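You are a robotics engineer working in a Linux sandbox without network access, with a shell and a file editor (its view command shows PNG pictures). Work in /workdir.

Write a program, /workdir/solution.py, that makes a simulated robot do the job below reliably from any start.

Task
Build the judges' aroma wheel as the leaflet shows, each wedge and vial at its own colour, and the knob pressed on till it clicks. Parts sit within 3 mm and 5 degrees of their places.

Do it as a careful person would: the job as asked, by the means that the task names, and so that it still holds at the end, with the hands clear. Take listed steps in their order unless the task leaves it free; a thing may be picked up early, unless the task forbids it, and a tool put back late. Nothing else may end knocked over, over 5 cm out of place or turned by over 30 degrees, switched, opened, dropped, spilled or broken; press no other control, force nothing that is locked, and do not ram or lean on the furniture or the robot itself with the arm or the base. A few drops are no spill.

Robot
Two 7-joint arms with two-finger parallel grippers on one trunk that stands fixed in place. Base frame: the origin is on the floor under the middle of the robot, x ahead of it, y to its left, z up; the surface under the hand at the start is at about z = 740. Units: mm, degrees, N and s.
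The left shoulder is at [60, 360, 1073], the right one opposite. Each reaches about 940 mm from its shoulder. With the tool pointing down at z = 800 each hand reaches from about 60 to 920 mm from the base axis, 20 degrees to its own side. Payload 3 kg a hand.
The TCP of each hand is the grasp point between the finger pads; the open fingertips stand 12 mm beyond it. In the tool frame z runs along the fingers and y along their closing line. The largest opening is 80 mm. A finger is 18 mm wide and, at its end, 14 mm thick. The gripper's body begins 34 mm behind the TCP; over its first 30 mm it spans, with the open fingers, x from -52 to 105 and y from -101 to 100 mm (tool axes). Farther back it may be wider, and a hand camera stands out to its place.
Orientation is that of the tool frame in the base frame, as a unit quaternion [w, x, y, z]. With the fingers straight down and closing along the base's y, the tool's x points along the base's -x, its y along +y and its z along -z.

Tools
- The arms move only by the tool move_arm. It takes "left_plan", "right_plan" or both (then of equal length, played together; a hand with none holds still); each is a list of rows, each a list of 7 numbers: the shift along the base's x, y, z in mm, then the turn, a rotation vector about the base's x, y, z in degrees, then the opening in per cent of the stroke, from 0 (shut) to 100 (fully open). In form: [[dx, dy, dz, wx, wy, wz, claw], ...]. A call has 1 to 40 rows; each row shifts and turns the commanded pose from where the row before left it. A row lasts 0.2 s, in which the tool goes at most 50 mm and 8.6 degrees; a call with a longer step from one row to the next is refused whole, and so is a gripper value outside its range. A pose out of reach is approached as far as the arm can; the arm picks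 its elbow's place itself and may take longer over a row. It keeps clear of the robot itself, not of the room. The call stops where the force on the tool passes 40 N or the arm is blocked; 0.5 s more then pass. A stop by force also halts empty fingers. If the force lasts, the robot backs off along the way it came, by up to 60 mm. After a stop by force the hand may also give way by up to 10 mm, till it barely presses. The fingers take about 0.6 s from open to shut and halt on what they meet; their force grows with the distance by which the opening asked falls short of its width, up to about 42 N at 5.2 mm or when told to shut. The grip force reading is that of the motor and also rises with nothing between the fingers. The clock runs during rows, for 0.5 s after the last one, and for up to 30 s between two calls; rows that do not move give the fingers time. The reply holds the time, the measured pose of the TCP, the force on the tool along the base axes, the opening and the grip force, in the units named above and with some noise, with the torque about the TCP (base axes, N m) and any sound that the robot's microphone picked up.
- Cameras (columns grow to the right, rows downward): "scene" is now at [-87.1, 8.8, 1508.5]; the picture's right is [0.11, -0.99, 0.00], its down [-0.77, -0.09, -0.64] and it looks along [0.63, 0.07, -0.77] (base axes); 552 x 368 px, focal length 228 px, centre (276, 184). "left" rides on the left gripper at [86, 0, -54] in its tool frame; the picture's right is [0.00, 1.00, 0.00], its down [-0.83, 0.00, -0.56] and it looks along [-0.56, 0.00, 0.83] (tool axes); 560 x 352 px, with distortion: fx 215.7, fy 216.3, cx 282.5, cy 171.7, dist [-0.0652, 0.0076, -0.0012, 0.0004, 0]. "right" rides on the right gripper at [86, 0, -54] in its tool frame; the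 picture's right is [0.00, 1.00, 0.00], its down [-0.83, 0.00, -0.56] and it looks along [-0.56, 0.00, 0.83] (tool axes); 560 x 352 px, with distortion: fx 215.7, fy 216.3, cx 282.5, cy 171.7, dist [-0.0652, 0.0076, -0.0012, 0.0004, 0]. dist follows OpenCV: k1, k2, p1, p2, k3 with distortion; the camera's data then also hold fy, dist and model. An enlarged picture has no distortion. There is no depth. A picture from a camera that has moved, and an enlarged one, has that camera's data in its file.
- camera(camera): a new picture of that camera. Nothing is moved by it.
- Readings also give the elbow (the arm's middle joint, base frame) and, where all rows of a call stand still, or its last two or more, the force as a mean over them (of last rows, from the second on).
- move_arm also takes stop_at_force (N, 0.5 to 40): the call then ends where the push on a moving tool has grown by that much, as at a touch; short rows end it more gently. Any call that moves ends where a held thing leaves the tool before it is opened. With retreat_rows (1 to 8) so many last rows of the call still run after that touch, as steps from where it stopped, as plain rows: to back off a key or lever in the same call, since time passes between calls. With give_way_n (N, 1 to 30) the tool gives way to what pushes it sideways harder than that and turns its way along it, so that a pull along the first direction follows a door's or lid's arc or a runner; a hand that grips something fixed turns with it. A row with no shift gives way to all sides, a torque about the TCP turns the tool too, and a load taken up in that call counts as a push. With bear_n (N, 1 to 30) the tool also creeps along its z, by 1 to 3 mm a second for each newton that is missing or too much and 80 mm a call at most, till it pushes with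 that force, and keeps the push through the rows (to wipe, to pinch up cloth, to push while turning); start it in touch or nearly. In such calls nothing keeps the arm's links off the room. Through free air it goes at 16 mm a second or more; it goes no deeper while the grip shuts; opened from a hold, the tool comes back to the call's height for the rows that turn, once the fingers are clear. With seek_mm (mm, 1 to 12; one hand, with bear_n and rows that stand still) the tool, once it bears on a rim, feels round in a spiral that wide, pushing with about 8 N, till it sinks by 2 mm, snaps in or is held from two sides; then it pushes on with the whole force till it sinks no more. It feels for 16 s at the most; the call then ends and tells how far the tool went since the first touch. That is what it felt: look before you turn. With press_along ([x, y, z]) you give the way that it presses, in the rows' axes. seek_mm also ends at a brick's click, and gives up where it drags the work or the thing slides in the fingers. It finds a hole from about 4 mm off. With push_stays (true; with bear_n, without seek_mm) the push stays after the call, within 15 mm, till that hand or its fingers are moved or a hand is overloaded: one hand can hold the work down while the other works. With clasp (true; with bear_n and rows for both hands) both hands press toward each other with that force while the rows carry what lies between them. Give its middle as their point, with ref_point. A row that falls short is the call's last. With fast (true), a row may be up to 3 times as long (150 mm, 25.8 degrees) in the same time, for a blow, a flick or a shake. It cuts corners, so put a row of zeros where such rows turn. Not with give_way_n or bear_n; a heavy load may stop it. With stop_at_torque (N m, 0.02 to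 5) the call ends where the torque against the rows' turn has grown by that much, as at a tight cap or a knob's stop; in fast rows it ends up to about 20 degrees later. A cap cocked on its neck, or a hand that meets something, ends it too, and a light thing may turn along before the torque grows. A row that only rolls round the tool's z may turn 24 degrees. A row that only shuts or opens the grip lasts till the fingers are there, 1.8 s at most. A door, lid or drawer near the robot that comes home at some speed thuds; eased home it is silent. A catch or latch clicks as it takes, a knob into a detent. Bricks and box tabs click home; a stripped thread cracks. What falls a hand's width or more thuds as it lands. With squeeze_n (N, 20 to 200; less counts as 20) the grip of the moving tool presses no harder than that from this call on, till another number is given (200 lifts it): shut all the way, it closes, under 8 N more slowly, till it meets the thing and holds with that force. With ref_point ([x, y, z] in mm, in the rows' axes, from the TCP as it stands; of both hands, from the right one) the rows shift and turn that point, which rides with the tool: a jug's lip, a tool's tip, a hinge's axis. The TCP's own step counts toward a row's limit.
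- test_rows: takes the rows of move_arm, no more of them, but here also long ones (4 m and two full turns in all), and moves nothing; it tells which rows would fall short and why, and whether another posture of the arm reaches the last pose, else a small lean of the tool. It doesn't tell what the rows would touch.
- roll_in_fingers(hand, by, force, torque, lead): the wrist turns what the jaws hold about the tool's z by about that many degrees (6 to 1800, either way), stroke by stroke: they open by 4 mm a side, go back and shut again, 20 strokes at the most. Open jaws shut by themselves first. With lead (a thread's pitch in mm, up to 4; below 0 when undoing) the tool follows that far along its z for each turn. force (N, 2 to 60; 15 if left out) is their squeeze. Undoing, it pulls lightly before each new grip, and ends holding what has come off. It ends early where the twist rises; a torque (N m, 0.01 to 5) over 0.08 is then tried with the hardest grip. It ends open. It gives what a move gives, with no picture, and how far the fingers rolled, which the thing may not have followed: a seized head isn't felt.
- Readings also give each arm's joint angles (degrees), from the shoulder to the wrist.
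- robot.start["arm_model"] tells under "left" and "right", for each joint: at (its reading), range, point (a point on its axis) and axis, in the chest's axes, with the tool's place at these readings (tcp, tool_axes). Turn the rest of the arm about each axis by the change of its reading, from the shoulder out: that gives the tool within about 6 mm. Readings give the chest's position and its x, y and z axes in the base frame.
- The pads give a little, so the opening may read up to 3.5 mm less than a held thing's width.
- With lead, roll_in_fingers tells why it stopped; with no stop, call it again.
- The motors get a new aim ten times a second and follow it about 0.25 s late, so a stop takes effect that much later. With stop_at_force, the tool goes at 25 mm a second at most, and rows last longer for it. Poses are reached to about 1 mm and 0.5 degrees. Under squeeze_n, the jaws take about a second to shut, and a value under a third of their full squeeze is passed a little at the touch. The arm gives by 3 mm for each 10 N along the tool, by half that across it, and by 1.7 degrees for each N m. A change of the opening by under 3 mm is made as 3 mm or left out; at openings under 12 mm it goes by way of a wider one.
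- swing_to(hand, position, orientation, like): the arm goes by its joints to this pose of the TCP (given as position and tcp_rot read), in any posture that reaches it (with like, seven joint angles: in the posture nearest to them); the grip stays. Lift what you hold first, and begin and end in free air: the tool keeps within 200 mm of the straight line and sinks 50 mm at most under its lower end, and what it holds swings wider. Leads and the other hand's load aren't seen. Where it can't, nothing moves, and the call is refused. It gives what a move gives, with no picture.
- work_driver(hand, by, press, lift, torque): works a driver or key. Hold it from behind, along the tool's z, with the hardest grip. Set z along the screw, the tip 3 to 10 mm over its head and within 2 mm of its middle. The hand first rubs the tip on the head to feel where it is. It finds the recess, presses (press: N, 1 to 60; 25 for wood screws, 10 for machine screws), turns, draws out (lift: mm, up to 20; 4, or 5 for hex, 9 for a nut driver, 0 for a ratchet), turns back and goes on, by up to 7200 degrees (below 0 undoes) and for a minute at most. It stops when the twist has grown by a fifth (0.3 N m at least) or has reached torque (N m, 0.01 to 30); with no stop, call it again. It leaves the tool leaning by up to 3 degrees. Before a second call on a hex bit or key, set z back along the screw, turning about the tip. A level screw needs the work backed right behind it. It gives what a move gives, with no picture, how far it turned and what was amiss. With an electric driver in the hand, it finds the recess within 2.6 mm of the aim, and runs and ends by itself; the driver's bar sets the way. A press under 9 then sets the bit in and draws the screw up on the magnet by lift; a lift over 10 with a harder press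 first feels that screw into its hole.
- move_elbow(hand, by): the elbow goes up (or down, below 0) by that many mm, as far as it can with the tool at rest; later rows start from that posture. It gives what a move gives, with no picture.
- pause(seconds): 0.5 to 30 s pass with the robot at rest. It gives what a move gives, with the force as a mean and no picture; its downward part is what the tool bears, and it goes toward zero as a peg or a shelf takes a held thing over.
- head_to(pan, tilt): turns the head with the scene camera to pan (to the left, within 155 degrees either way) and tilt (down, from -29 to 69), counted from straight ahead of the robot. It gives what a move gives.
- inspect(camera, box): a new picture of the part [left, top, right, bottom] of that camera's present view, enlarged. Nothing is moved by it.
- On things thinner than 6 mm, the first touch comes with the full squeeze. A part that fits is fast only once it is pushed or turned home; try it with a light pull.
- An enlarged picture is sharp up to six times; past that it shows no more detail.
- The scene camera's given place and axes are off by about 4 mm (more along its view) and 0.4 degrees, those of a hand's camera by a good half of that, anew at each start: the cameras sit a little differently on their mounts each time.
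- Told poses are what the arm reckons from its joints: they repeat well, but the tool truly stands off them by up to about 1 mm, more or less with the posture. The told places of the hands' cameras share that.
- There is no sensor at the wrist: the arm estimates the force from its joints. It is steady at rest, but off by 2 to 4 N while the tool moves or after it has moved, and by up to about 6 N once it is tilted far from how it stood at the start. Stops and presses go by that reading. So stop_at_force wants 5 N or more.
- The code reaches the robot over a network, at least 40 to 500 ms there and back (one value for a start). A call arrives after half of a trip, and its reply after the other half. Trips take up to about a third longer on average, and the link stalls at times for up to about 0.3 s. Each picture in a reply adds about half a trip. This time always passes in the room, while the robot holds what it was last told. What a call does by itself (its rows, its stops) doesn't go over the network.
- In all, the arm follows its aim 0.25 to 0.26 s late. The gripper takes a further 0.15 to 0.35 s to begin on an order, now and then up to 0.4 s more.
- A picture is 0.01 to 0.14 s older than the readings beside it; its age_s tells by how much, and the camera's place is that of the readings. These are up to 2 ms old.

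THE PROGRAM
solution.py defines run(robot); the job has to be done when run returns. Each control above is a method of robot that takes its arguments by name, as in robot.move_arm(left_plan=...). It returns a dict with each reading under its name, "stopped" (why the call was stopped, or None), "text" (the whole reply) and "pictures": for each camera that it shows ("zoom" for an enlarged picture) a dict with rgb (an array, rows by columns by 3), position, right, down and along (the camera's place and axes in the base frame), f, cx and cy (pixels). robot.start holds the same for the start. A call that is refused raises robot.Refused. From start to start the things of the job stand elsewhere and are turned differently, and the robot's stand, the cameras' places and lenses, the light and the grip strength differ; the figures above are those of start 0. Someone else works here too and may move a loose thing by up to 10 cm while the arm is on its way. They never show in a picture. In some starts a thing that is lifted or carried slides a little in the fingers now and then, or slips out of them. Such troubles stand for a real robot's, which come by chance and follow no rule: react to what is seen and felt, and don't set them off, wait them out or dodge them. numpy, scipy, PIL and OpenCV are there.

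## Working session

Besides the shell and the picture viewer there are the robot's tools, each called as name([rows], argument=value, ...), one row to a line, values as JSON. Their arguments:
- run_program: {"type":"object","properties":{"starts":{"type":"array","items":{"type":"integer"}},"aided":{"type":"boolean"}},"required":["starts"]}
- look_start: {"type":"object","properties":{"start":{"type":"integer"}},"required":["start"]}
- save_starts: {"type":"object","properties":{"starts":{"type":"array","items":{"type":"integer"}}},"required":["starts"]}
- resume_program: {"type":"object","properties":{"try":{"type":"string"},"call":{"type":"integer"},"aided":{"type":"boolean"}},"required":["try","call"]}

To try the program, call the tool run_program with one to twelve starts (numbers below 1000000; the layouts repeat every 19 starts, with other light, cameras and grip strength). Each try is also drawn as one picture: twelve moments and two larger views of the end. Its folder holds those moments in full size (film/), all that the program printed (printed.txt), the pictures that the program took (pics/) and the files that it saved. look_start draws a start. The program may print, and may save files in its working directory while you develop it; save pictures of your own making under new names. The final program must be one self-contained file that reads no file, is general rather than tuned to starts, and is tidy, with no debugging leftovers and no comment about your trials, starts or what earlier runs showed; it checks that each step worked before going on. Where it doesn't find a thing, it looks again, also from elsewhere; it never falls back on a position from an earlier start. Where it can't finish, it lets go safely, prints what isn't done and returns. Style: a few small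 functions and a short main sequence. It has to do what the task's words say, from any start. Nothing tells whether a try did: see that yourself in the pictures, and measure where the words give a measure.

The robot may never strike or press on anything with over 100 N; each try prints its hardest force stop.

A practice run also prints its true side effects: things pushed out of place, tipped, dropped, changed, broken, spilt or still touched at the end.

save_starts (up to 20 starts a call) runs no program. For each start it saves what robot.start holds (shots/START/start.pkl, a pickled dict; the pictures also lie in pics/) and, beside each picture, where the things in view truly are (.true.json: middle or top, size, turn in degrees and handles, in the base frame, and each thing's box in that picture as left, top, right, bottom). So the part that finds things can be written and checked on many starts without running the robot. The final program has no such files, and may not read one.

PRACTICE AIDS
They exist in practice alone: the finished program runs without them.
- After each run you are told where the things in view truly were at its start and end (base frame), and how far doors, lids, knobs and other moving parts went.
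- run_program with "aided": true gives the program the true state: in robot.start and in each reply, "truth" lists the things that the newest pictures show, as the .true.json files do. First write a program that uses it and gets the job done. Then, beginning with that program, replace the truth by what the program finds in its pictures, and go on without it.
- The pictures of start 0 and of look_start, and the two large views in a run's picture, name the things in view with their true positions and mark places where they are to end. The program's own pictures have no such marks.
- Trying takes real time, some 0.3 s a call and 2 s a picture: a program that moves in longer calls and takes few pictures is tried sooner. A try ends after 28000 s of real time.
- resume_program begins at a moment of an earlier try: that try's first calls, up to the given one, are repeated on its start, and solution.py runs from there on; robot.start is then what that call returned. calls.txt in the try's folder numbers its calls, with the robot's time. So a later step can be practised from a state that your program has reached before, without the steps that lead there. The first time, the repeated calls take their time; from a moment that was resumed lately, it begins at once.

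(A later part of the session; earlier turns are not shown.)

```bash
cd /workdir && cat src/f_job.py
```

```text
# ---------------------------------------------------------------- the table as the robot knows it

WEDGES = [colour + " wedge" for colour in COLOURS]
VIALS = [colour + " vial" for colour in ("brown", "green", "yellow", "red", "purple")]
STEPS = [*WEDGES, "hub", "knob", *VIALS]    # in the leaflet's order
LOOKOUTS = [None, *itertools.product((420, 620), (-150, -420, 150, 420), (960,)), None]    # None: the head


class Stuck(Exception):
    """The job can't go on."""


class Bench:
    def __init__(self, robot):
        self.robot, self.arms = robot, [Arm(robot, "right"), Arm(robot, "left")]
        self.world, self.seated, self.astray = {}, [], set()
        self.luck, self.lookouts = np.random.default_rng(0), iter(LOOKOUTS)

    def seat(self, name):
        if kind(name) in ("hub", "knob"):
            return raised(self.world["base"], FLOOR + PLATE + (20 if name == "knob" else 0))
        wedge = name.replace("vial", "wedge")
        T = self.world["base"] @ frame(yaw=72 * WEDGES.index(wedge)) @ frame((SOCKET_AT + 0.4, 0, FLOOR))
        return T if name == wedge else moved(T, (self.world[wedge] - T)[:3, 3] * [0.6, 0.6, 0] + [0, 0, 9])

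    def park(self, *arms):
        for arm in arms:
            if apart(arm.pose, arm.home)[0] > 20:
                arm.move(*route(arm, self.world, arm.pose, arm.home), arm.home)
                arm.raise_elbow()

    def travel(self, arm, goal, load=None):
        self.park(*(other for other in self.arms if other is not arm))
        if not arm.move(*route(arm, self.world, arm.pose, goal, load), goal):
            return False
        arm.raise_elbow()
        return True

    def fit_base(self, view, near, reach, enough=0.6):
        """Find the base near a pose; what is seated on it goes along. Returns whether it was found."""
        riders = {name: np.linalg.inv(self.world["base"]) @ self.world[name] for name in self.seated}
        shape, fits = base_shape([riders[name] for name in WEDGES if name in riders]), []
        for turn in (0, -5, 5, -10, 10):
            others = placed(self.world, "base", *riders)
            T = slide(view, "base", near @ frame(yaw=turn), reach, others)[1]
            others += [(shape_of(name), raised(T @ where, -1.5)) for name, where in riders.items()]
            fits.append(refine(view, shape, slide(view, "base", T, 6, others)[1], ON_TABLE, others))
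        T, found = max(fits, key=lambda f: f[1])
        note("base", np.array([f[1] for f in fits]) * 100, found, err("base", T))  #D
        if found > enough:
            self.world.update({name: T @ where for name, where in riders.items()}, base=T)
        return found > enough

    def scene_tile(self, whole, point):
        size = np.array(whole.rgb.shape[1::-1])
        half = size * whole.f / 1400
        middle = whole.project(point)[0].clip(half, size - half)
        box = np.r_[middle - half, middle + half].round().astype(int).tolist()
        return View(self.robot.inspect(camera="scene", box=box)["pictures"]["zoom"])

    def survey(self):
        """With both arms aside, find everything in the head camera's pictures."""
        self.park(*self.arms)
        before = dict(self.world)
        for pan, tilt in ((0, 50), (-15, 45), (15, 55)):
            self.robot.head_to(pan=pan, tilt=tilt)
            whole = View(self.robot.camera(camera="scene")["pictures"]["scene"])
            base = find_base(whole)
            views = [self.scene_tile(whole, base[:3, 3] + by) for by in ([120, 0, 60], [-100, -340, 0], [-100, 300, 0])]
            if self.fit_base(views[0], base, 9, enough=0.4):
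                break
        else:
            raise Stuck("the base is not to be seen")
        if before and apart(before["base"], self.world["base"])[0] < 25:    # the hands' cameras knew it better
            for view in views:
                view.eye += (before["base"] - self.world["base"])[:3, 3]
            self.world = before
        self.world = {name: self.world[name] for name in ("base", *self.seated)}
        self.world["leaflet"] = find_leaflet(views[0], self.world["base"])
        self.find(views[1:])

    def locate(self, views, name):
        """The best pose for the thing in these pictures, and its score."""
        fits = [search(view, name, self.world) for view in views]
        if name in self.astray and max(score for score, _ in fits) < GOOD:
            fits += [search_piled(view, name, self.world) for view in views]
        return max(fits, key=lambda f: f[0])

    def find(self, views):
        """Search the pictures for the things whose place is not known."""
        [snap("find", self, view) for view in views]  #D
        for name in sorted((*WEDGES, "rack", *VIALS, "hub", "knob"), key=self.astray.__contains__):
            if name not in self.world:
                score, T = self.locate(views, name)
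                note("find", name, score, err(name, T))  #D
                if score > FAIR:
                    self.world[name] = T

    def hunt(self, name):
        """Look for a lost thing with the head camera, then from above with the hands' cameras."""
        note("HUNT", name)  #D
        self.astray.add(name)
        for spot in self.lookouts:
            if spot is None:
                self.survey()
            else:
                arm = self.arms[int(spot[1] > 0)]
                self.travel(arm, frame(spot) @ DOWN)
                self.find([arm.look(WIDE)])
            if name in self.world:
                return
        raise Stuck(f"the {name} is not to be found")

    def hiding(self, name):
        """What may hide parts of a thing: the others, and the base up to its rim."""
        return [*placed(self.world, name), (SHAPES["base"], raised(self.world["base"], 7.5))]

    def update(self, view, wanted):
        """Bring the places of the things near a hand's camera up to date."""
        snap("update", self, view, wanted)  #D
        if apart(self.world[wanted], self.world["base"])[0] < 150:
            self.fit_base(view, self.world["base"], 15)
        for name in sorted(self.world, key=wanted.__eq__):
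            T, others = self.world[name], self.hiding(name)
            near = view.scale(T[:3, 3]) > 0.6 and in_sight(view, shape_of(name), T, others) > 0.6
            if name != wanted and (name in ("base", "leaflet", *self.seated) or not near):
                continue
            score, T = max((match(view, name, T, others, reach) for reach in (3, 20)), key=lambda f: f[0])
            if name == wanted or score < FAIR:
                elsewhere = self.locate([view], name)
                score, T = elsewhere if elsewhere[0] > max(score, FAIR) else (score, T)
            note("update" if name == wanted else "   near", name, score, err(name, T))  #D
            if score > (FAINT if name == wanted else FAIR):
                self.world[name] = T
            elif name == wanted:
                del self.world[name]

    def sits(self, view, name):
        """Whether the picture shows the part in its place."""
        snap("check", self, view, name)  #D
        self.fit_base(view, self.world["base"], 9)
        score, T = match(view, name, self.seat(name), self.hiding(name), 0, (3, 3, 0.3, 1, 1, 3))
        off = np.linalg.inv(self.seat(name)) @ T
        note("check", name, score, twist_of(off), err(name, T))  #D
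        if score < FAINT:
            return False
        self.world[name] = T
        return np.hypot(*off[:2, 3]) < 2.7 and (kind(name) != "wedge" or abs(heading(off[:, 0])) < 4)


# ---------------------------------------------------------------- handling the parts

FIRM, SLID = (0.7, 0.4, 0.7, 0.7, 0.7, 2), (3, 0.4, 3, 1, 6, 5)    # how far a held part may be off, in the tool frame
PRESS = {"press_along": [0, 0, -1]}


def choose(bench, name, seat, luck):
    """A move for the part which the robot itself finds in reach."""
    for _ in range(8):
        move = plan(bench.arms, bench.world, name, seat, luck, graze=6 * (name in bench.astray))
        if move is None:
            return None
        place = move.stop @ move.spin @ np.linalg.inv(bench.world[name]) @ move.pick
        bench.park(*(arm for arm in bench.arms if arm is not move.arm))
        if move.arm.can(raised(move.pick, HOVER), move.pick, raised(move.pick, 110), raised(place, HOVER), place):
            return move
        note("REACH")  #D
        luck = bench.luck


def approach(bench, name, aside, luck):
    """Bring a hand over the part until a close look agrees with the plan. Returns the move, or None."""
    seen = False
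    for _ in range(6):
        if name not in bench.world:
            bench.hunt(name)
            seen = False
        move = choose(bench, name, None if aside else bench.seat(name), luck)
        if move is None:
            return None
        distance, angle = apart(move.arm.pose, raised(move.pick, HOVER))
        if seen and distance < 30 and angle < 45:
            return move
        move.arm.asked, luck = GRIPS[kind(name)][1] + SLACK, None
        seen = bench.travel(move.arm, raised(move.pick, HOVER))
        bench.update(move.arm.look(WIDE), name)


def holds(arm, name):
    return abs(arm.opening - GRIPS[kind(name)][1] + 1) < 4


def pick(bench, move, name):
    """Take the part. Returns its pose in the tool frame, or None."""
    arm = move.arm
    if bench.travel(arm, raised(move.pick, HOVER)):
        arm.move(move.pick, step=10, stop_at_force=12)
    if apart(arm.pose, move.pick)[0] < 5:
        arm.grip(0)
        if holds(arm, name):
            holding(name)  #D
            bench.astray.add(name)
            return np.linalg.inv(arm.pose) @ bench.world.pop(name)
    note("MISSED", name)  #D


def see_held(view, arm, name, held):
    """Where the part now sits in the fingers."""
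    T, found = refine(view, shape_of(name), arm.pose @ held, FIRM, reach=1, pivot=arm.pose)
    fits = [(found + 0.07, T)]
    for down, tip in itertools.product((0, -4, -8), (0, -7, 7)):
        start = raised(arm.pose @ frame(pitch=tip) @ held, down)
        fits.append(refine(view, shape_of(name), start, SLID, reach=2.5, pivot=arm.pose)[::-1])
    score, T = max(fits, key=lambda f: f[0])
    note("held" if T is fits[0][1] else "SLID", np.array([f[0] for f in fits]) * 100, twist_of(np.linalg.inv(arm.pose) @ T @ np.linalg.inv(held)), err(name, T))  #D
    return np.linalg.inv(arm.pose) @ T


def aim(bench, view, name):
    """Measure the part's seat in a close picture. Returns whether it was seen."""
    if not any(bench.fit_base(view, bench.world["base"], reach) for reach in (9, 40)):
        return False
    if kind(name) == "vial":
        wedge = name.replace("vial", "wedge")
        bench.world[wedge], found = refine(view, SHAPES["wedge"], bench.world[wedge], (1.5, 1.5, 0.3, 0.1, 0.1, 1.5),
                                           bench.hiding(wedge), reach=2)
        note("socket", found, err(wedge, bench.world[wedge]))  #D
    return True


def lower(arm, name, goal, into_seat):
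    """Lower the part till it touches; on a seat's rim, feel for the way in. Returns whether it is down."""
    if not arm.move(raised(goal, GRIPS[kind(name)][2] + 5), step=15, stop_at_force=10):
        note("RETRY", name)  #D
        return False
    arm.move(raised(goal, -3), step=3, stop_at_force=8)
    note("gap", name, (arm.pose - goal)[:3, 3])  #D
    if into_seat and holds(arm, name) and 2.5 < (arm.pose - goal)[2, 3] < GRIPS[kind(name)][2] - 3:
        arm.stay(8, bear_n=14, **PRESS)
        note("PUSH gap", name, (arm.pose - goal)[:3, 3])  #D
    if into_seat and holds(arm, name) and (arm.pose - goal)[2, 3] > 2.5:
        arm.stay(2, bear_n=10, seek_mm=4, **PRESS)
        note("SEEK gap", name, (arm.pose - goal)[:3, 3])  #D
    if into_seat and holds(arm, name) and name == "knob":
        return any("snap" in arm.stay(8, bear_n=force, **PRESS)["text"] for force in (20, 30))
    return holds(arm, name) and (arm.pose - goal)[2, 3] < 3


def place(bench, move, name, held):
    """Carry the held part to the move's end and set it down. Returns whether it got there."""
    arm = move.arm

    def goal():
        return (bench.seat(name) if move.final else move.stop) @ move.spin @ np.linalg.inv(held)

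    for _ in range(4):
        bench.travel(arm, raised(goal(), GRIPS[kind(name)][2] + 45), carry(held, shape_of(name).points))
        if not holds(arm, name):
            note("LOST", name)  #D
            snap("lost", bench, arm.look(WIDE), name)  #D
            return False
        view = arm.look(NEAR)
        snap("place", bench, view, name, arm.pose, held, move.final)  #D
        held = see_held(view, arm, name, held)
        view.blind.append((shape_of(name), arm.pose @ held))
        if move.final and not aim(bench, view, name):
            bench.survey()
        elif lower(arm, name, goal(), move.final):
            bench.world[name] = arm.pose @ held
            return True
    return False


def shift(bench, name, aside=False, luck=None):
    """Make one move with the part, toward its seat or else aside. Returns whether the part has arrived."""
    move = approach(bench, name, aside, luck)
    if move is None:
        if not aside:
            make_room(bench, name)
        return False
    arm, origin = move.arm, bench.world[name]
    held = pick(bench, move, name)
    down = False
    try:
        down = held is not None and place(bench, move, name, held)
    finally:
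        if held is not None and not down and holds(arm, name):
            place(bench, Move(arm, move.pick, origin, UPRIGHT, False), name, held)
        arm.grip(GRIPS[kind(name)][1] + SLACK)
        arm.move(raised(arm.pose, HOVER), step=25)
    x, y, _ = arm.pose[:3, 3]
    bench.lookouts = iter([None, (x - 40, y, 900), (x - 100, y, 900), *LOOKOUTS])
    over_seat = held is not None and move.final and apart(arm.pose, bench.seat(name))[0] < 250
    arrived = (aside or over_seat and bench.sits(arm.look(NEAR), name)) and down
    holding(None) if move.final else 0  #D
    return arrived


def make_room(bench, name):
    """Move aside a neighbour that keeps the fingers from the part; with none, look at everything anew."""
    note("ROOM", name)  #D
    for other in STEPS[::-1]:
        if name in bench.world and other in bench.world and other not in (name, *bench.seated):
            without = {k: T for k, T in bench.world.items() if k != other}
            near = apart(bench.world[name], bench.world[other])[0] < 200
            if near and plan(bench.arms, without, name, bench.seat(name)) and shift(bench, other, aside=True):
                return
    bench.survey()


def install(bench, name):
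    if not any(shift(bench, name, luck=bench.luck if attempt > 2 else None) for attempt in range(9)):
        raise Stuck(f"the {name} would not go into its place")
    bench.seated.append(name)
    progress(name)  #D


def run(robot):
    bench = Bench(robot)
    try:
        bench.park(*bench.arms)
        for arm in bench.arms:
            arm.calibrate()
        bench.survey()
        preseat(bench)  #D
        for name in STEPS:
            if name in bench.seated: continue  #D
            install(bench, name)
    except (Stuck, robot.Refused) as reason:
        print(f"Stopped: {reason}. Not done: {', '.join(name for name in STEPS if name not in bench.seated)}.")
    else:
        print("The aroma wheel is built.")
    bench.park(*bench.arms)
```

```bash
cd /workdir && cat src/z_debug.py build.py ev.sh dev.py; echo ------; cat t21.py t22.py t26.py t19.py t2.py; ls runs | tail -40
```

```text
import time as _time, pickle as _pickle
np.set_printoptions(precision=1, suppress=True, linewidth=250)
_T = {"t0": _time.time(), "sim": 0.0, "truth": {}, "n": 0, "pics": 0}
def true_pose(t):
    n=t['name']; c=np.array(t['centre'],float); y=t['yaw']
    if 'wedge' in n: return n, frame(c,y-90)@frame([7.1,0,-14.5])
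    if 'rack' in n: return 'rack',frame([c[0],c[1],740],y)
    if 'vial' in n: return n.replace(' aroma',''),frame(c,y,-t['tilt'])@frame([0,0,-31])
    if 'hub' in n: return 'hub',frame(c,y,-t['tilt'])@frame([0,0,-10])
    if 'knob' in n: return 'knob',frame(c,y,-t['tilt'])@frame([0,0,-30])
    if 'base' in n: return 'base',frame([c[0],c[1],740],y-90)
    if 'leaflet' not in n: return n+str(int(c[1])),frame(c)
    return 'leaflet',frame([c[0],c[1],740],y+90)@frame([-96,0,0])
def twist_of(T): return np.r_[T[:3,3],Rotation.from_matrix(T[:3,:3]).as_rotvec(degrees=True)]
def err(name,T):
    if T is None: return 'none'
    s=f"at {T[:3,3].round(1)} up{T[2,2]:.2f} h{heading(T[:,0] if abs(T[2,2])>.7 else T[:,2]):.0f}"
    if name in _T['truth']:
        t=_T['truth'][name]; U=true_pose(t)[1]; m=[-7.1,0,14.5] if 'wedge' in name else [0,0,{'vial':31,'hub':10,'knob':30}.get(kind(name),0)]
        s+=f" ERR {(carry(T,m)-carry(U,m)).round(1)} tilt{t['tilt']}"+(f" yaw{wrap(heading(T[:,0])-heading(U[:,0])):.1f}" if kind(name) in ('wedge','base') else '')
    return s
def note(*a):
    out=[]
    for x in a:
        if isinstance(x,dict) and 'text' in x:
            s=a[1]; out.append(f"F{x[s+'_force']} o{x[s+'_opening']} J{[round(j) for j in x[s+'_joint angles']]} "+' '.join(l[:400] for l in x['text'].split('\n') if not l.startswith(('left_','right_','left joints','right joints','chest','head','time'))))
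        elif isinstance(x,(float,np.floating)): out.append(f"{x:.2f}")
        else: out.append(str(x))
    out=[o.replace('the force on the tool changed by as much as was asked; the commanded pose now lies on the row\'s line, as far along as the','FORCE') for o in out]
    print(f"[{_T['n']} {_T['sim']:.0f}s {_time.time()-_T['t0']:.0f}r]",*out,flush=True,file=_T.get('log'))
class _Proxy:
    def __init__(s,r): s._r=r
    def __getattr__(s,k):
        f=getattr(s._r,k)
        if k in('start','Refused'): return f
        def g(**kw):
            if _T['n']-_T.get('mark',0)>LIMIT: _T['mark']=1e9; raise Stuck('DEV LIMIT')
            _T['n']+=1; r=f(**kw); _T['sim']=r.get('time_s',_T['sim'])
            if r.get('pictures'):
                _T['pics']+=1
                for t in r.get('truth') or []:
                    n=true_pose(t)[0]; o=_T['truth'].get(n)
                    if o and n!=_T.get('held') and (np.linalg.norm(np.subtract(o['centre'],t['centre']))>4 or abs(o['tilt']-t['tilt'])>8): note('MOVED',n,o['centre'],o['tilt'],'->',t['centre'],t['tilt'])
                    _T['truth'][n]=t
            return r
        return g
_run=run
def run(robot):
    _T['log']=open('log.txt','w'); _T['t0']=_time.time(); _run(_Proxy(robot)); note('end')
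def snap(tag,bench,view,*args):
    d=dict(tag=tag,n=_T['n'],world=dict(bench.world),seated=list(bench.seated),astray=set(bench.astray),png=cv2.imencode('.png',view.rgb.astype(np.uint8))[1],f=view.f,c=view.centre,pose=view.pose,args=args,truth=dict(_T['truth']),
           hand=[(round(a.opening),a.pose) for a in bench.arms if view.blind and a.pose is view.blind[0][1]])
    with open('snaps.pkl','ab') as f: _pickle.dump(d,f)
PRESEAT=0
def preseat(bench):
    for name in STEPS[:PRESEAT]:
        bench.world[name]=bench.seat(name); bench.seated.append(name)
LIMIT=90
def progress(name): _T['mark']=_T['n']; note('DONE',name)
def holding(name): _T['held']=name

SAB=0; SABLOW=.15
_travel=Bench.travel
def _sabotage(s,arm,goal,load=None):
    if 'rng' not in _T: _T['rng']=np.random.default_rng(int(abs(sum(s.robot.start['left_position'])*10+sum(s.robot.start['right_position'])*7))); _T['sab']=set()
    if load is not None and _T.get('held') not in _T['sab'] and _T['rng'].random()<SAB:
        _T['sab'].add(_T['held']); s.park(*(o for o in s.arms if o is not arm))
        P=arm.path([*route(arm,s.world,arm.pose,goal,load),goal],10); k=int(len(P)*_T['rng'].uniform(SABLOW,1))
        rows=arm.rows(P[:k+1][::-4][::-1]); rows=arm.rows(arm.path([*[T for T in route(arm,s.world,arm.pose,goal,load)[:1] if P[k][2,3]>=T[2,3]-1],P[k]],45))
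        arm.read(s.robot.move_arm(**{arm.side+'_plan':rows})); note('SABOTAGE',_T['held'],arm.pose[:3,3],(arm.pose-s.world['base'])[:3,3])
        arm.grip(arm.opening+8); arm.grip(0); _T['mark']=_T['n']; return False
    return _travel(s,arm,goal,load)
Bench.travel=_sabotage
import sys,glob
final='final' in sys.argv
s=''.join(open(f).read() for f in sorted(glob.glob('/workdir/src/[a-f]_*.py')))
if final: s=''.join(l for l in s.splitlines(True) if not l.rstrip().endswith('#D'))
else: s+=open('/workdir/src/z_debug.py').read()
for a in sys.argv[1:]:
    if '=' in a: s+=a+'\n'
open('/workdir/solution.py','w').write(s); compile(s,'s','exec'); print(len(s.splitlines()),'lines')
#!/bin/bash
for d in runs/$1_start${2:-*}; do echo "== $d $(tail -1 $d/log.txt | cut -c1-20) $(head -c 150 $d/printed.txt)"; grep -av "MOVED leaflet" $d/log.txt | grep -a "MOVED\|SLID\|LOST\|SEEK\|MISSED\|HUNT\|REACH\|ROOM\|heard: [^s]\|short\|left the\|blocked\|RETRY\|SABOT\|PUSH" | cut -c1-${W:-210} | head -${N:-14}; done
import sys,glob,pickle,time,json,os
def note(*a): pass
def snap(*a): pass
for f in sorted(glob.glob('/workdir/src/[a-f]_*.py')): exec(compile(open(f).read(),f,'exec'),globals())
_dbg=open('/workdir/src/z_debug.py').read(); exec(_dbg[:_dbg.index('class _Proxy')],globals())
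def snaps(run):
    if not os.path.exists(f'/workdir/runs/{run}/snaps.pkl'): return
    with open(f'/workdir/runs/{run}/snaps.pkl','rb') as f:
        while True:
            try: d=pickle.load(f)
            except EOFError: return
            yield d
def restore(d):
    v=View(dict(rgb=cv2.imdecode(d['png'],1),f=d['f'],cx=d['c'][0]+.5,cy=d['c'][1]+.5),d['pose'],[(hand_shape(o,False),T) for o,T in d['hand']])
    b=Bench.__new__(Bench); b.world=dict(d['world']); b.seated=list(d["seated"]); b.astray=set(d.get("astray",())); _T['truth']=d['truth']; _T['n']=d['n']
    return b,v
def truth(s):
    th={}
    for c in ['scene','left','right']:
        for t in json.load(open(f'/workdir/shots/{s}/pics/000_{c}.true.json'))['things']: th[t['name']]=t
    try: th.update(pickle.load(open(f'/workdir/data/s{s}.pkl','rb'))['truth'])
    except Exception: pass
    return dict(true_pose(t) for t in th.values())
def load(s): return pickle.load(open(f'/workdir/data/s{s}.pkl','rb'))
def overlay(view,things,sc=2,label='',others=()):
    im=cv2.resize(np.ascontiguousarray(view.rgb[...,::-1]).astype(np.uint8),None,fx=sc,fy=sc,interpolation=cv2.INTER_CUBIC)
    for shape,T in things:
        p,_=shape.outline(T,view.eye,others)
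        if len(p):
            for u,v in (view.project(p)+.5)*sc-.5:
                if abs(u)+abs(v)<1e4: cv2.circle(im,(int(round(u)),int(round(v))),1 if sc>=1.5 else 0,(255,255,0),-1)
    cv2.putText(im,label,(3,14),0,.5,(0,255,255)); return im
def sheet(ims,cols,out='/tmp/m.png'):
    H=max(i.shape[0] for i in ims);W=max(i.shape[1] for i in ims); o=[]
    for i in ims: c=np.zeros((H,W,3),np.uint8); c[:i.shape[0],:i.shape[1]]=i; o.append(c)
    while len(o)%cols:o.append(o[0]*0)
    cv2.imwrite(out,np.vstack([np.hstack(o[i:i+cols]) for i in range(0,len(o),cols)]))
np.set_printoptions(precision=2,suppress=True,linewidth=200)
------
import resource
rss('start')
from dev import *
rss('import')
class R:
    start={s+k:v for s in('left','right') for k,v in {'_tcp_rot':[0,0,1,0],'_position':[500,0,1000],'_opening':80,'_joint angles':[0]*7}.items()}
arms=[Arm(R,'right'),Arm(R,'left')]
for k,d in enumerate(snaps('017_start35')):
    b,v=restore(d)
    if d['tag']=='update':
        name=d['args'][0]; b.update(v,name); rss('update '+name); plan(arms,b.world,name,b.seat(name)); rss('  plan')
# show snaps: run:n
from dev import *
ims=[]
for a in sys.argv[2:]:
    r,n=a.split(':')
    for d in snaps(r):
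        if d['n']==int(n):
            b,v=restore(d); ims.append(overlay(v,[],float(sys.argv[1]),a+' '+d['tag']))
sheet(ims,2)
# list snaps of a run
from dev import *
for r in sys.argv[1:]: print(r,[(d['n'],d['tag'][0]) for d in snaps(r)][-45:])
# show search results for run:n:name triples
from dev import *
ims=[]
for a in sys.argv[1:]:
    r,n,name=a.split(':')
    for d in snaps(r):
        if d['n']==int(n):
            b,v=restore(d); b.world.pop(name,0)
            for f in (search,search_piled):
                t=time.time(); sc,T=f(v,name,b.world); print(a,f.__name__,round(sc,2),err(name,T),'%.1fs'%(time.time()-t))
                if T is None: continue
                im=overlay(v,[(shape_of(name),T)],3,a)
                c=(v.project(carry(T,shape_of(name).middle))[0]*3).astype(int).clip(150,np.array(im.shape[1::-1])-150)
                im=im[c[1]-150:c[1]+150,c[0]-150:c[0]+150].copy(); cv2.putText(im,f'{r[4:]}:{n} {f.__name__[7:]} {sc:.2f}',(3,14),0,.5,(0,255,255)); ims.append(im)
sheet(ims,4)
from dev import *
for s in ([int(a) for a in sys.argv[1:]] or [s for s in range(19) if s!=13]):
    d=load(s); tr=truth(s); t0=time.time()
    V={t:View(d[t]['pic']) for t in ('full','left','right','mid','over')}
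    b=Bench.__new__(Bench); b.world={}; b.seated=[]; B=find_base(V['full']); ok=b.fit_base(V['mid'],B,9,.45); w=b.world
    off=(w['base']-tr['base'])[:3,3]; w['leaflet']=find_leaflet(V['mid'],w['base'])
    out=f'{s} {ok} |'
    for n in (*WEDGES,'rack',*VIALS,'hub','knob'):
        r=sorted([search(V[t],n,w) for t in ('left','right')],key=lambda t:-t[0]); sc,T=r[0]
        if T is None: out+=f' {n} NONE!'; continue
        w[n]=T; sh=shape_of(n); e=np.linalg.norm(carry(T,sh.middle)-carry(tr[n],sh.middle)-off); ax=0 if kind(n) in('wedge','rack') else 2
        a=np.degrees(np.arccos(np.clip(T[:3,ax]@tr[n][:3,ax],-1,1))); a=min(a,180-a) if n=='rack' else a
        out+=f' {n[0]}{kind(n)[0]}{sc*100:.0f}/{r[1][0]*100:.0f}'+(f'(BAD {e:.0f},{a:.0f})' if e>12 or a>8 else '')
    print(out,'%.0fs'%(time.time()-t0),flush=True)
008_start18
009_start0
010_start0
011_start0
012_start0
013_start0
014_start0
015_start1
015_start2
015_start3
016_start11
016_start2
016_start4
016_start5
016_start6
016_start7
016_start8
016_start9
017_start19
017_start20
017_start22
017_start26
017_start28
017_start29
017_start31
017_start32
017_start33
017_start34
017_start35
017_start36
018_start31
018_start35
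018_start37
018_start38
018_start39
018_start40
018_start41
018_start42
018_start43
018_start44
```

```bash
cd /workdir && cat sub.py t18.py; history 2>/dev/null | tail -3; for r in 018_start31 018_start35 018_start37 018_start38 018_start39 018_start40 018_start41 018_start42 018_start43 018_start44 017_start31; do python t26.py $r; done 2>&1 | cut -c1-700
```

```text
def sub(f,a,b):
    f='/workdir/src/'+[x for x in __import__('os').listdir('/workdir/src') if x.startswith(f)][0]
    s=open(f).read(); assert s.count(a)==1,(f,a,s.count(a)); open(f,'w').write(s.replace(a,b))
# true scores and false scores of search in hand/head snaps
from dev import *
import collections
R=collections.defaultdict(list);F=collections.defaultdict(list)
pat=sys.argv[1]; tags=sys.argv[2].split(','); every=int(sys.argv[3]) if len(sys.argv)>3 else 1; only=sys.argv[4:] 
k=0
for r in sorted(os.path.basename(p) for p in glob.glob('runs/'+pat)):
    for d in snaps(r):
        if d['tag'] not in tags: continue
        k+=1
        if k%every: continue
        b,v=restore(d); tr={n:true_pose(t)[1] for n,t in d['truth'].items()}
        if d['tag']=='find':
            if int(r.split('start')[1])%19==13: continue
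            tr={**truth(int(r.split('start')[1])%19),**tr}
            off=(b.world['base']-tr['base'])[:3,3]; tr={n:moved(T,off) for n,T in tr.items()}
        for name in (*WEDGES,'rack',*VIALS,'hub','knob'):
            if name in b.seated or name not in tr: continue
            if not only or any(o in name for o in only):
                sh=shape_of(name); m=carry(tr[name],sh.middle if kind(name)!='knob' else [0,0,30])
                vis=in_sight(v,sh,tr[name],b.hiding(name))
                sc,T=search(v,name,b.world)
                e=99 if T is None else np.linalg.norm(carry(T,sh.middle if kind(name)!='knob' else [0,0,30])-m)
                tag=(r[1:3]+r[9:],d['n'],round(float(sc),2),round(float(e),1))
                if vis>.8 and v.scale(m)>.55 and v.eye[2]-m[2]>.5*np.linalg.norm(v.eye-m): R[name].append((sc*(e<18),e,tag))
                if e>=18 and T is not None: F[name].append((sc,tag))
            if d['tag']=='find' and name not in b.world: b.world[name]=tr[name] if kind(name)!='knob' else tr[name]
for n in R:
    l=sorted(R[n]); f=sorted(F[n],reverse=True)
    print(f'{n:13s} n={len(l)} med {np.median([x[0] for x in l]):.2f} low',*[x[2] for x in l[:3]],'| false',*[x[1] for x in f[:3]])
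018_start31 [(35, 'u'), (41, 'p'), (46, 'c'), (50, 'u'), (56, 'p'), (61, 'c'), (65, 'u'), (71, 'p'), (76, 'c'), (81, 'u'), (87, 'l'), (96, 'f'), (96, 'f'), (99, 'u'), (107, 'l'), (110, 'c'), (117, 'f'), (117, 'f'), (120, 'u'), (127, 'p'), (132, 'c'), (136, 'u'), (143, 'p'), (148, 'c'), (153, 'u'), (161, 'p'), (167, 'c'), (173, 'f'), (173, 'f'), (178, 'f'), (178, 'f'), (183, 'f'), (183, 'f'), (188, 'f'), (188, 'f'), (193, 'f'), (193, 'f'), (198, 'f'), (198, 'f'), (203, 'f'), (203, 'f'), (208, 'f'), (208, 'f'), (213, 'f'), (213, 'f')]
018_start35 [(90, 'f'), (93, 'u'), (100, 'p'), (105, 'c'), (108, 'u'), (116, 'l'), (119, 'c'), (126, 'f'), (126, 'f'), (129, 'u'), (135, 'p'), (140, 'c'), (144, 'u'), (152, 'l'), (155, 'c'), (161, 'f'), (161, 'f'), (164, 'u'), (170, 'p'), (175, 'c'), (179, 'u'), (187, 'l'), (195, 'f'), (195, 'f'), (198, 'u'), (204, 'p'), (209, 'c'), (216, 'f'), (216, 'f'), (221, 'f'), (221, 'f'), (226, 'f'), (226, 'f'), (231, 'f'), (231, 'f'), (236, 'f'), (236, 'f'), (241, 'f'), (241, 'f'), (246, 'f'), (246, 'f'), (251, 'f'), (251, 'f'), (256, 'f'), (256, 'f')]
018_start37 [(193, 'u'), (196, 'f'), (199, 'u'), (206, 'p'), (215, 'u'), (220, 'u'), (226, 'p'), (232, 'c'), (235, 'u'), (241, 'p'), (246, 'p'), (253, 'l'), (256, 'c'), (262, 'f'), (262, 'f'), (265, 'u'), (269, 'f'), (271, 'f'), (276, 'u'), (282, 'f'), (282, 'f'), (285, 'u'), (291, 'f'), (291, 'f'), (294, 'u'), (300, 'f'), (300, 'f'), (304, 'u'), (306, 'f'), (313, 'f'), (313, 'f'), (316, 'u'), (324, 'u'), (332, 'u'), (340, 'u'), (348, 'u'), (352, 'u'), (358, 'f'), (358, 'f'), (361, 'u'), (363, 'f'), (365, 'f'), (372, 'f'), (372, 'f'), (375, 'u')]
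018_start38 [(11, 'f'), (11, 'f'), (14, 'u'), (20, 'p'), (25, 'c'), (31, 'u'), (38, 'p'), (43, 'c'), (46, 'u'), (52, 'p'), (57, 'c'), (61, 'u'), (67, 'p'), (72, 'c'), (76, 'u'), (84, 'l'), (87, 'c'), (91, 'u'), (98, 'p'), (103, 'c'), (106, 'u'), (114, 'l'), (123, 'f'), (123, 'f'), (128, 'f'), (128, 'f'), (133, 'f'), (133, 'f'), (138, 'f'), (138, 'f'), (143, 'f'), (143, 'f'), (148, 'f'), (148, 'f'), (153, 'f'), (153, 'f'), (158, 'f'), (158, 'f'), (163, 'f'), (163, 'f')]
018_start39 [(11, 'f'), (11, 'f'), (14, 'u'), (21, 'p'), (26, 'c'), (30, 'u'), (38, 'l'), (41, 'c'), (45, 'u'), (53, 'l'), (56, 'c'), (63, 'f'), (63, 'f'), (66, 'f'), (68, 'f'), (74, 'f'), (74, 'f'), (77, 'f'), (79, 'f'), (83, 'f'), (85, 'f'), (88, 'f'), (90, 'f'), (93, 'u'), (98, 'f'), (100, 'f'), (106, 'f'), (106, 'f')]
018_start40 [(11, 'f'), (11, 'f'), (14, 'u'), (20, 'p'), (25, 'c'), (30, 'u'), (37, 'p'), (42, 'c'), (45, 'u'), (51, 'p'), (56, 'c'), (59, 'u'), (65, 'p'), (70, 'c'), (74, 'u'), (80, 'p'), (85, 'c'), (90, 'u'), (97, 'p'), (102, 'c'), (108, 'f'), (108, 'f'), (113, 'f'), (113, 'f'), (118, 'f'), (118, 'f'), (123, 'f'), (123, 'f'), (128, 'f'), (128, 'f'), (133, 'f'), (133, 'f'), (138, 'f'), (138, 'f'), (143, 'f'), (143, 'f'), (148, 'f'), (148, 'f')]
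018_start41 [(105, 'c'), (108, 'u'), (115, 'p'), (120, 'c'), (124, 'u'), (132, 'l'), (140, 'f'), (140, 'f'), (143, 'u'), (149, 'p'), (154, 'c'), (160, 'f'), (160, 'f'), (163, 'u'), (170, 'p'), (177, 'u'), (183, 'p'), (190, 'c'), (193, 'u'), (199, 'p'), (205, 'c'), (208, 'u'), (216, 'u'), (227, 'u'), (233, 'f'), (233, 'f'), (236, 'f'), (239, 'f'), (245, 'f'), (245, 'f'), (248, 'f'), (252, 'u'), (254, 'f'), (258, 'f'), (264, 'f'), (264, 'f'), (266, 'f'), (269, 'f'), (276, 'f'), (276, 'f'), (278, 'f'), (282, 'f'), (284, 'f'), (290, 'f'), (290, 'f')]
018_start42 [(11, 'f'), (11, 'f'), (14, 'u'), (22, 'l'), (30, 'f'), (30, 'f'), (34, 'u'), (43, 'u'), (46, 'u'), (52, 'p'), (57, 'c'), (62, 'u'), (65, 'u'), (72, 'p'), (77, 'c'), (81, 'u'), (89, 'l'), (92, 'c'), (99, 'f'), (99, 'f'), (103, 'u'), (106, 'f'), (109, 'f'), (115, 'f'), (115, 'f'), (119, 'u'), (121, 'f'), (123, 'f'), (128, 'f'), (130, 'f'), (135, 'f'), (137, 'f'), (141, 'f'), (143, 'f'), (149, 'f'), (149, 'f'), (153, 'u')]
018_start43 [(134, 'u'), (140, 'p'), (146, 'c'), (150, 'u'), (158, 'l'), (161, 'c'), (167, 'f'), (167, 'f'), (170, 'u'), (179, 'u'), (182, 'u'), (188, 'p'), (193, 'c'), (198, 'u'), (206, 'l'), (209, 'c'), (215, 'f'), (215, 'f'), (218, 'f'), (221, 'f'), (227, 'f'), (227, 'f'), (230, 'f'), (232, 'f'), (235, 'u'), (241, 'p'), (246, 'c'), (253, 'f'), (253, 'f'), (258, 'f'), (258, 'f'), (263, 'f'), (263, 'f'), (268, 'f'), (268, 'f'), (273, 'f'), (273, 'f'), (278, 'f'), (278, 'f'), (283, 'f'), (283, 'f'), (288, 'f'), (288, 'f'), (293, 'f'), (293, 'f')]
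018_start44 [(99, 'p'), (107, 'u'), (113, 'p'), (118, 'c'), (123, 'u'), (131, 'l'), (139, 'f'), (139, 'f'), (142, 'u'), (148, 'p'), (153, 'c'), (158, 'u'), (162, 'u'), (170, 'l'), (179, 'f'), (179, 'f'), (182, 'u'), (188, 'p'), (193, 'c'), (196, 'u'), (204, 'l'), (207, 'c'), (213, 'f'), (213, 'f'), (216, 'u'), (222, 'p'), (227, 'c'), (233, 'f'), (233, 'f'), (238, 'f'), (238, 'f'), (243, 'f'), (243, 'f'), (248, 'f'), (248, 'f'), (253, 'f'), (253, 'f'), (258, 'f'), (258, 'f'), (263, 'f'), (263, 'f'), (268, 'f'), (268, 'f'), (273, 'f'), (273, 'f')]
017_start31 [(84, 'c'), (87, 'u'), (93, 'p'), (98, 'c'), (102, 'u'), (109, 'p'), (114, 'c'), (117, 'u'), (123, 'p'), (132, 'u'), (139, 'p'), (146, 'u'), (152, 'p'), (158, 'c'), (162, 'u'), (168, 'p'), (173, 'c'), (176, 'u'), (182, 'f'), (182, 'f'), (185, 'u'), (191, 'p'), (196, 'c'), (199, 'u'), (205, 'p'), (210, 'c'), (216, 'u'), (223, 'p'), (228, 'c'), (232, 'u'), (238, 'l'), (246, 'f'), (246, 'f'), (251, 'f'), (251, 'f'), (254, 'f'), (256, 'f'), (261, 'f'), (263, 'f'), (267, 'f'), (270, 'f'), (274, 'f'), (277, 'f'), (283, 'f'), (283, 'f')]
```

```bash
cd /workdir && N=12 W=170 ./ev.sh 018; N=12 W=170 ./ev.sh 017 31
```

```text
== runs/018_start31 [213 478s 820r] end Stopped: the knob would not go into its place. Not done: knob, brown vial, green vial, yellow vial, red vial, purple vial.
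[19 40s 65r] SABOTAGE purple wedge [654.4  94.8 837.8] [ -6.9 160.8  97.8]
[21 44s 69r] LOST purple wedge
[25 48s 76r] HUNT purple wedge
[86 184s 260r]   move left 23 {} [633.7 216.8 837.6] F[-1.5, 0.1, 0.3] o0.0 J[22, 26, -7, 125, 15, 21, -28] stopped in row 11 (left hand): the held thing left the tool; t
[86 184s 260r] LOST green wedge
[89 187s 263r] HUNT green wedge
[104 225s 321r] SABOTAGE green wedge [713.1 -28.4 838.4] [51.7 37.7 98.4]
[106 228s 325r] LOST green wedge
[110 232s 330r] HUNT green wedge
[127 278s 412r] SLID [52.4 66.1 65.3 53.8 54.5 61.7 68.4 38.7 44.  36.3] [-0.9 -0.1  2.4 -0.6 -1.   1.2] at [713.1 -27.1 804.3] up1.00 h35 ERR [-0.6 -0.4  0.7] tilt1 yaw-
[164 352s 522r] PUSH gap hub [ 0.1 -0.5 -0.4]
[167 356s 530r] ROOM knob
== runs/018_start35 [256 526s 839r] end Stopped: the knob would not go into its place. Not done: knob, brown vial, green vial, yellow vial, red vial, purple vial.
[34 71s 105r] SABOTAGE red wedge [ 716.5 -311.4  838.3] [  56.2 -211.1   98.5]
[36 74s 108r] LOST red wedge
[40 78s 114r] HUNT red wedge
[67 135s 189r] MISSED yellow wedge
[72 141s 197r] MOVED yellow wedge [573.0, 80.0, 754.0] 0 -> [633.0, 149.0, 754.0] 0
[81 157s 216r]   move right 14 {} [641.9 111.4 838.3] F[-0.3, 1.5, 0.9] o0.0 J[25, 53, 17, 75, -5, 53, -83] stopped in row 4 (right hand): the held thing left the tool; t
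[81 157s 216r] LOST yellow wedge
[84 161s 220r] HUNT yellow wedge
[113 224s 316r] SABOTAGE green wedge [619.5  41.4 837.6] [-40.6 142.1  97.5]
[115 228s 320r] LOST green wedge
[119 232s 325r] HUNT green wedge
[149 299s 424r] SABOTAGE brown wedge [678.9  27.4 838.9] [ 18.7 128.4  98.6]
== runs/018_start37 [381 939s 1591r] end Stopped: the brown vial would not go into its place. Not done: brown vial, green vial, yellow vial, red vial, purple vial.
[19 37s 70r] SABOTAGE purple wedge [704.4 196.5 837.2] [-13.7 244.2  97.1]
[21 40s 73r] LOST purple wedge
[24 43s 78r] HUNT purple wedge
[69 138s 221r] SABOTAGE yellow wedge [679.5 -15.7 836.6] [-30.5  34.1  95.9]
[71 140s 223r] LOST yellow wedge
[75 143s 230r] HUNT yellow wedge
[109 213s 342r] SABOTAGE green wedge [637.9 163.7 838. ] [-72.  214.6  97.3]
[111 216s 345r] LOST green wedge
[114 219s 349r] HUNT green wedge
[163 311s 508r] PUSH gap hub [ 0.5 -0.  -2.3]
[174 329s 539r] SABOTAGE knob [ 716.2 -100.6  891.1] [  5.8 -49.8 150.1]
[176 332s 543r] LOST knob
== runs/018_start38 [163 333s 624r] end Stopped: the knob would not go into its place. Not done: knob, brown vial, green vial, yellow vial, red vial, purple vial.
[38 75s 120r] SLID [83.3 87.3 70.6 86.3 73.4 72.9 76.6 55.3 60.2 54.7] [-0.2 -0.1  0.5  1.1  0.6  0.2] at [591.7 -58.5 805.1] up1.00 h-108 ERR [-0.3 -0.8 -0.3] tilt0 yaw-
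[81 157s 228r] SABOTAGE brown wedge [596.5  78.6 837.4] [-13.7  79.1  97.2]
[83 160s 230r] LOST brown wedge
[111 215s 310r] SABOTAGE knob [ 700.4 -481.3  849.6] [  91.1 -481.4  109.9]
[113 219s 314r] LOST knob
[116 222s 319r] HUNT knob
[123 231s 353r] ROOM knob
[128 244s 390r] ROOM knob
[133 257s 427r] ROOM knob
[138 270s 461r] ROOM knob
[143 283s 499r] ROOM knob
[148 296s 526r] ROOM knob
== runs/018_start39 [106 244s 412r] end Stopped: the yellow wedge is not to be found. Not done: yellow wedge, green wedge, brown wedge, hub, knob, brown vial, green vial, yellow vial, red vi
[35 77s 107r] SABOTAGE red wedge [ 690.2 -111.1  832.3] [-19.7 -60.9  91.2]
[37 80s 109r] LOST red wedge
[50 101s 136r] SABOTAGE yellow wedge [742.9 -76.2 837.5] [ 33.5 -26.1  96.5]
[52 104s 140r] LOST yellow wedge
[56 108s 146r] HUNT yellow wedge
[93 218s 340r] HUNT yellow wedge
== runs/018_start40 [148 309s 597r] end Stopped: the knob would not go into its place. Not done: knob, brown vial, green vial, yellow vial, red vial, purple vial.
[20 41s 72r] SLID [88.1 89.1 68.3 89.3 71.  67.6 69.5 60.9 49.2 56.9] [ 0.7  0.7 -0.3 -1.   0.4 -0.1] at [593.5 -99.7 806.4] up1.00 h180 ERR [-0.5  1.1  0.9] tilt0 yaw-0.
[51 100s 155r] SLID [65.  76.2 63.2 62.4 47.7 46.9 52.6 32.3 36.6 24.6] [-0.  -0.2  0.3  0.1 -0.8  5.8] at [ 712.2 -136.7  806.4] up1.00 h-41 ERR [ 0.7 -0.1 -0.2] tilt0 y
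[102 195s 289r] ROOM knob
[108 201s 314r] ROOM knob
[113 213s 344r] ROOM knob
[118 226s 384r] ROOM knob
[123 240s 423r] ROOM knob
[128 254s 460r] ROOM knob
[133 268s 500r] ROOM knob
[138 282s 530r] ROOM knob
[143 295s 569r] ROOM knob
== runs/018_start41 [290 699s 1068r] end Stopped: the brown vial is not to be found. Not done: brown vial, green vial, yellow vial, red vial, purple vial.
[23 50s 74r] PUSH gap purple wedge [-0.1  0.6 -0.5]
[34 73s 100r] MISSED red wedge
[39 79s 105r] MOVED red wedge [751.0, -247.0, 754.0] 0 -> [810.0, -312.0, 754.0] 0
[47 94s 120r] SABOTAGE red wedge [ 765.5 -276.4  838. ] [ 154.8 -225.7   97.2]
[49 97s 123r] LOST red wedge
[52 100s 126r] HUNT red wedge
[129 265s 354r] SABOTAGE hub [ 762.2 -369.8  839.2] [ 152.1 -319.8   98.1]
[131 268s 358r] LOST hub
[134 272s 362r] HUNT hub
[154 315s 438r] HUNT knob
[186 391s 559r] SEEK gap knob [0.4 0.5 0.5]
[202 424s 619r] SEEK gap brown vial [ 4.4  2.2 -0.4]
== runs/018_start42 [155 395s 633r] end Stopped: the yellow wedge is not to be found. Not done: yellow wedge, green wedge, brown wedge, hub, knob, brown vial, green vial, yellow vial, red vi
[19 43s 59r] SABOTAGE purple wedge [773.2 138.4 837.2] [169.2 284.5  97.3]
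[21 46s 62r] LOST purple wedge
[24 50s 66r] HUNT purple wedge
[38 87s 116r] MISSED purple wedge
[43 93s 122r] MOVED purple wedge [778.0, 140.0, 754.0] 0 -> [868.0, 106.0, 754.0] 0
[86 188s 245r] SABOTAGE yellow wedge [ 643.3 -151.3  838.3] [33.6 -1.4 97.7]
[88 191s 248r] LOST yellow wedge
[92 195s 253r] HUNT yellow wedge
[103 230s 338r] HUNT yellow wedge
[119 281s 447r] HUNT yellow wedge
[153 385s 625r] HUNT yellow wedge
== runs/018_start43 [293 707s 1111r] end Stopped: the knob would not go into its place. Not done: knob, brown vial, green vial, yellow vial, red vial, purple vial.
[19 44s 76r] SABOTAGE purple wedge [628.  129.1 837.7] [ 11.  278.5  97.7]
[21 48s 81r] LOST purple wedge
[24 52s 84r] HUNT purple wedge
[40 101s 158r] SLID [36.5 29.  32.1 25.6 31.2 30.1 36.9 21.4 21.7 29.5] [ 2.8  0.9  0.4 -2.4  2.3 -0.2] at [ 551.2 -145.8  802.3] up1.00 h-179 ERR [-1.6  1.5 -5.2] tilt8 
[69 163s 239r] SABOTAGE red wedge [ 643.4 -323.5  837.9] [  32.6 -171.9   97.3]
[71 167s 244r] LOST red wedge
[75 171s 249r] HUNT red wedge
[104 238s 347r] SABOTAGE yellow wedge [ 659.9 -187.7  838.6] [ 50.6 -37.5  98.9]
[106 242s 351r] LOST yellow wedge
[118 266s 384r] SABOTAGE green wedge [621.1 -69.1 836.9] [11.5 79.8 96.9]
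[120 270s 387r] LOST green wedge
[124 274s 393r] HUNT green wedge
== runs/018_start44 [273 593s 939r] end Stopped: the knob would not go into its place. Not done: knob, brown vial, green vial, yellow vial, red vial, purple vial.
[18 38s 62r] MISSED purple wedge
[23 44s 70r] MOVED purple wedge [840.0, 359.0, 754.0] 0 -> [853.0, 293.0, 754.0] 0
[60 126s 179r] SABOTAGE red wedge [ 784.1 -227.6  839.5] [  23.9 -126.9   99.5]
[62 128s 181r] LOST red wedge
[66 132s 186r] HUNT red wedge
[128 277s 400r] SABOTAGE green wedge [535.4 189.2 838.8] [-224.7  290.    98.3]
[130 280s 404r] LOST green wedge
[133 284s 408r] HUNT green wedge
[167 360s 528r] SABOTAGE brown wedge [550.2 -40.6 831. ] [-210.1   60.3   90.3]
[169 363s 531r] LOST brown wedge
[172 367s 536r] HUNT brown wedge
[188 409s 606r] SLID [57.7 66.1 63.2 48.5 31.5 60.5 37.2 30.3 53.4 24.8] [-0.5  0.1  1.1  0.5  0.1 -3.4] at [741.1 -35.4 803.9] up1.00 h112 ERR [ 0.7 -0.9 -0.5] tilt0 yaw
== runs/017_start31 [283 548s 849r] end Stopped: the purple vial is not to be found. Not done: purple vial.
[18 34s 49r] MISSED purple wedge
[23 40s 55r] MOVED purple wedge [725.0, 311.0, 754.0] 0 -> [783.0, 386.0, 754.0] 0
[33 60s 82r] SLID [44.8 78.1 78.7 50.3 78.6 70.9 69.8 34.5 41.2 36.4] [-0.7 -0.   2.2  0.4  0.4 -4.9] at [596.8 -65.  804.1] up1.00 h-176 ERR [-0.1  0.5 -0.3] tilt0 yaw0.
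[176 354s 459r] HUNT green vial
[237 481s 755r]   move right 25 {} [ 595.1 -382.5  866.1] F[-0.4, -0.3, -1.9] o0.0 J[-13, 17, 10, 130, -6, 33, -13] stopped in row 4 (right hand): the held thing left the
[237 481s 755r] LOST purple vial
[240 485s 760r] HUNT purple vial
```

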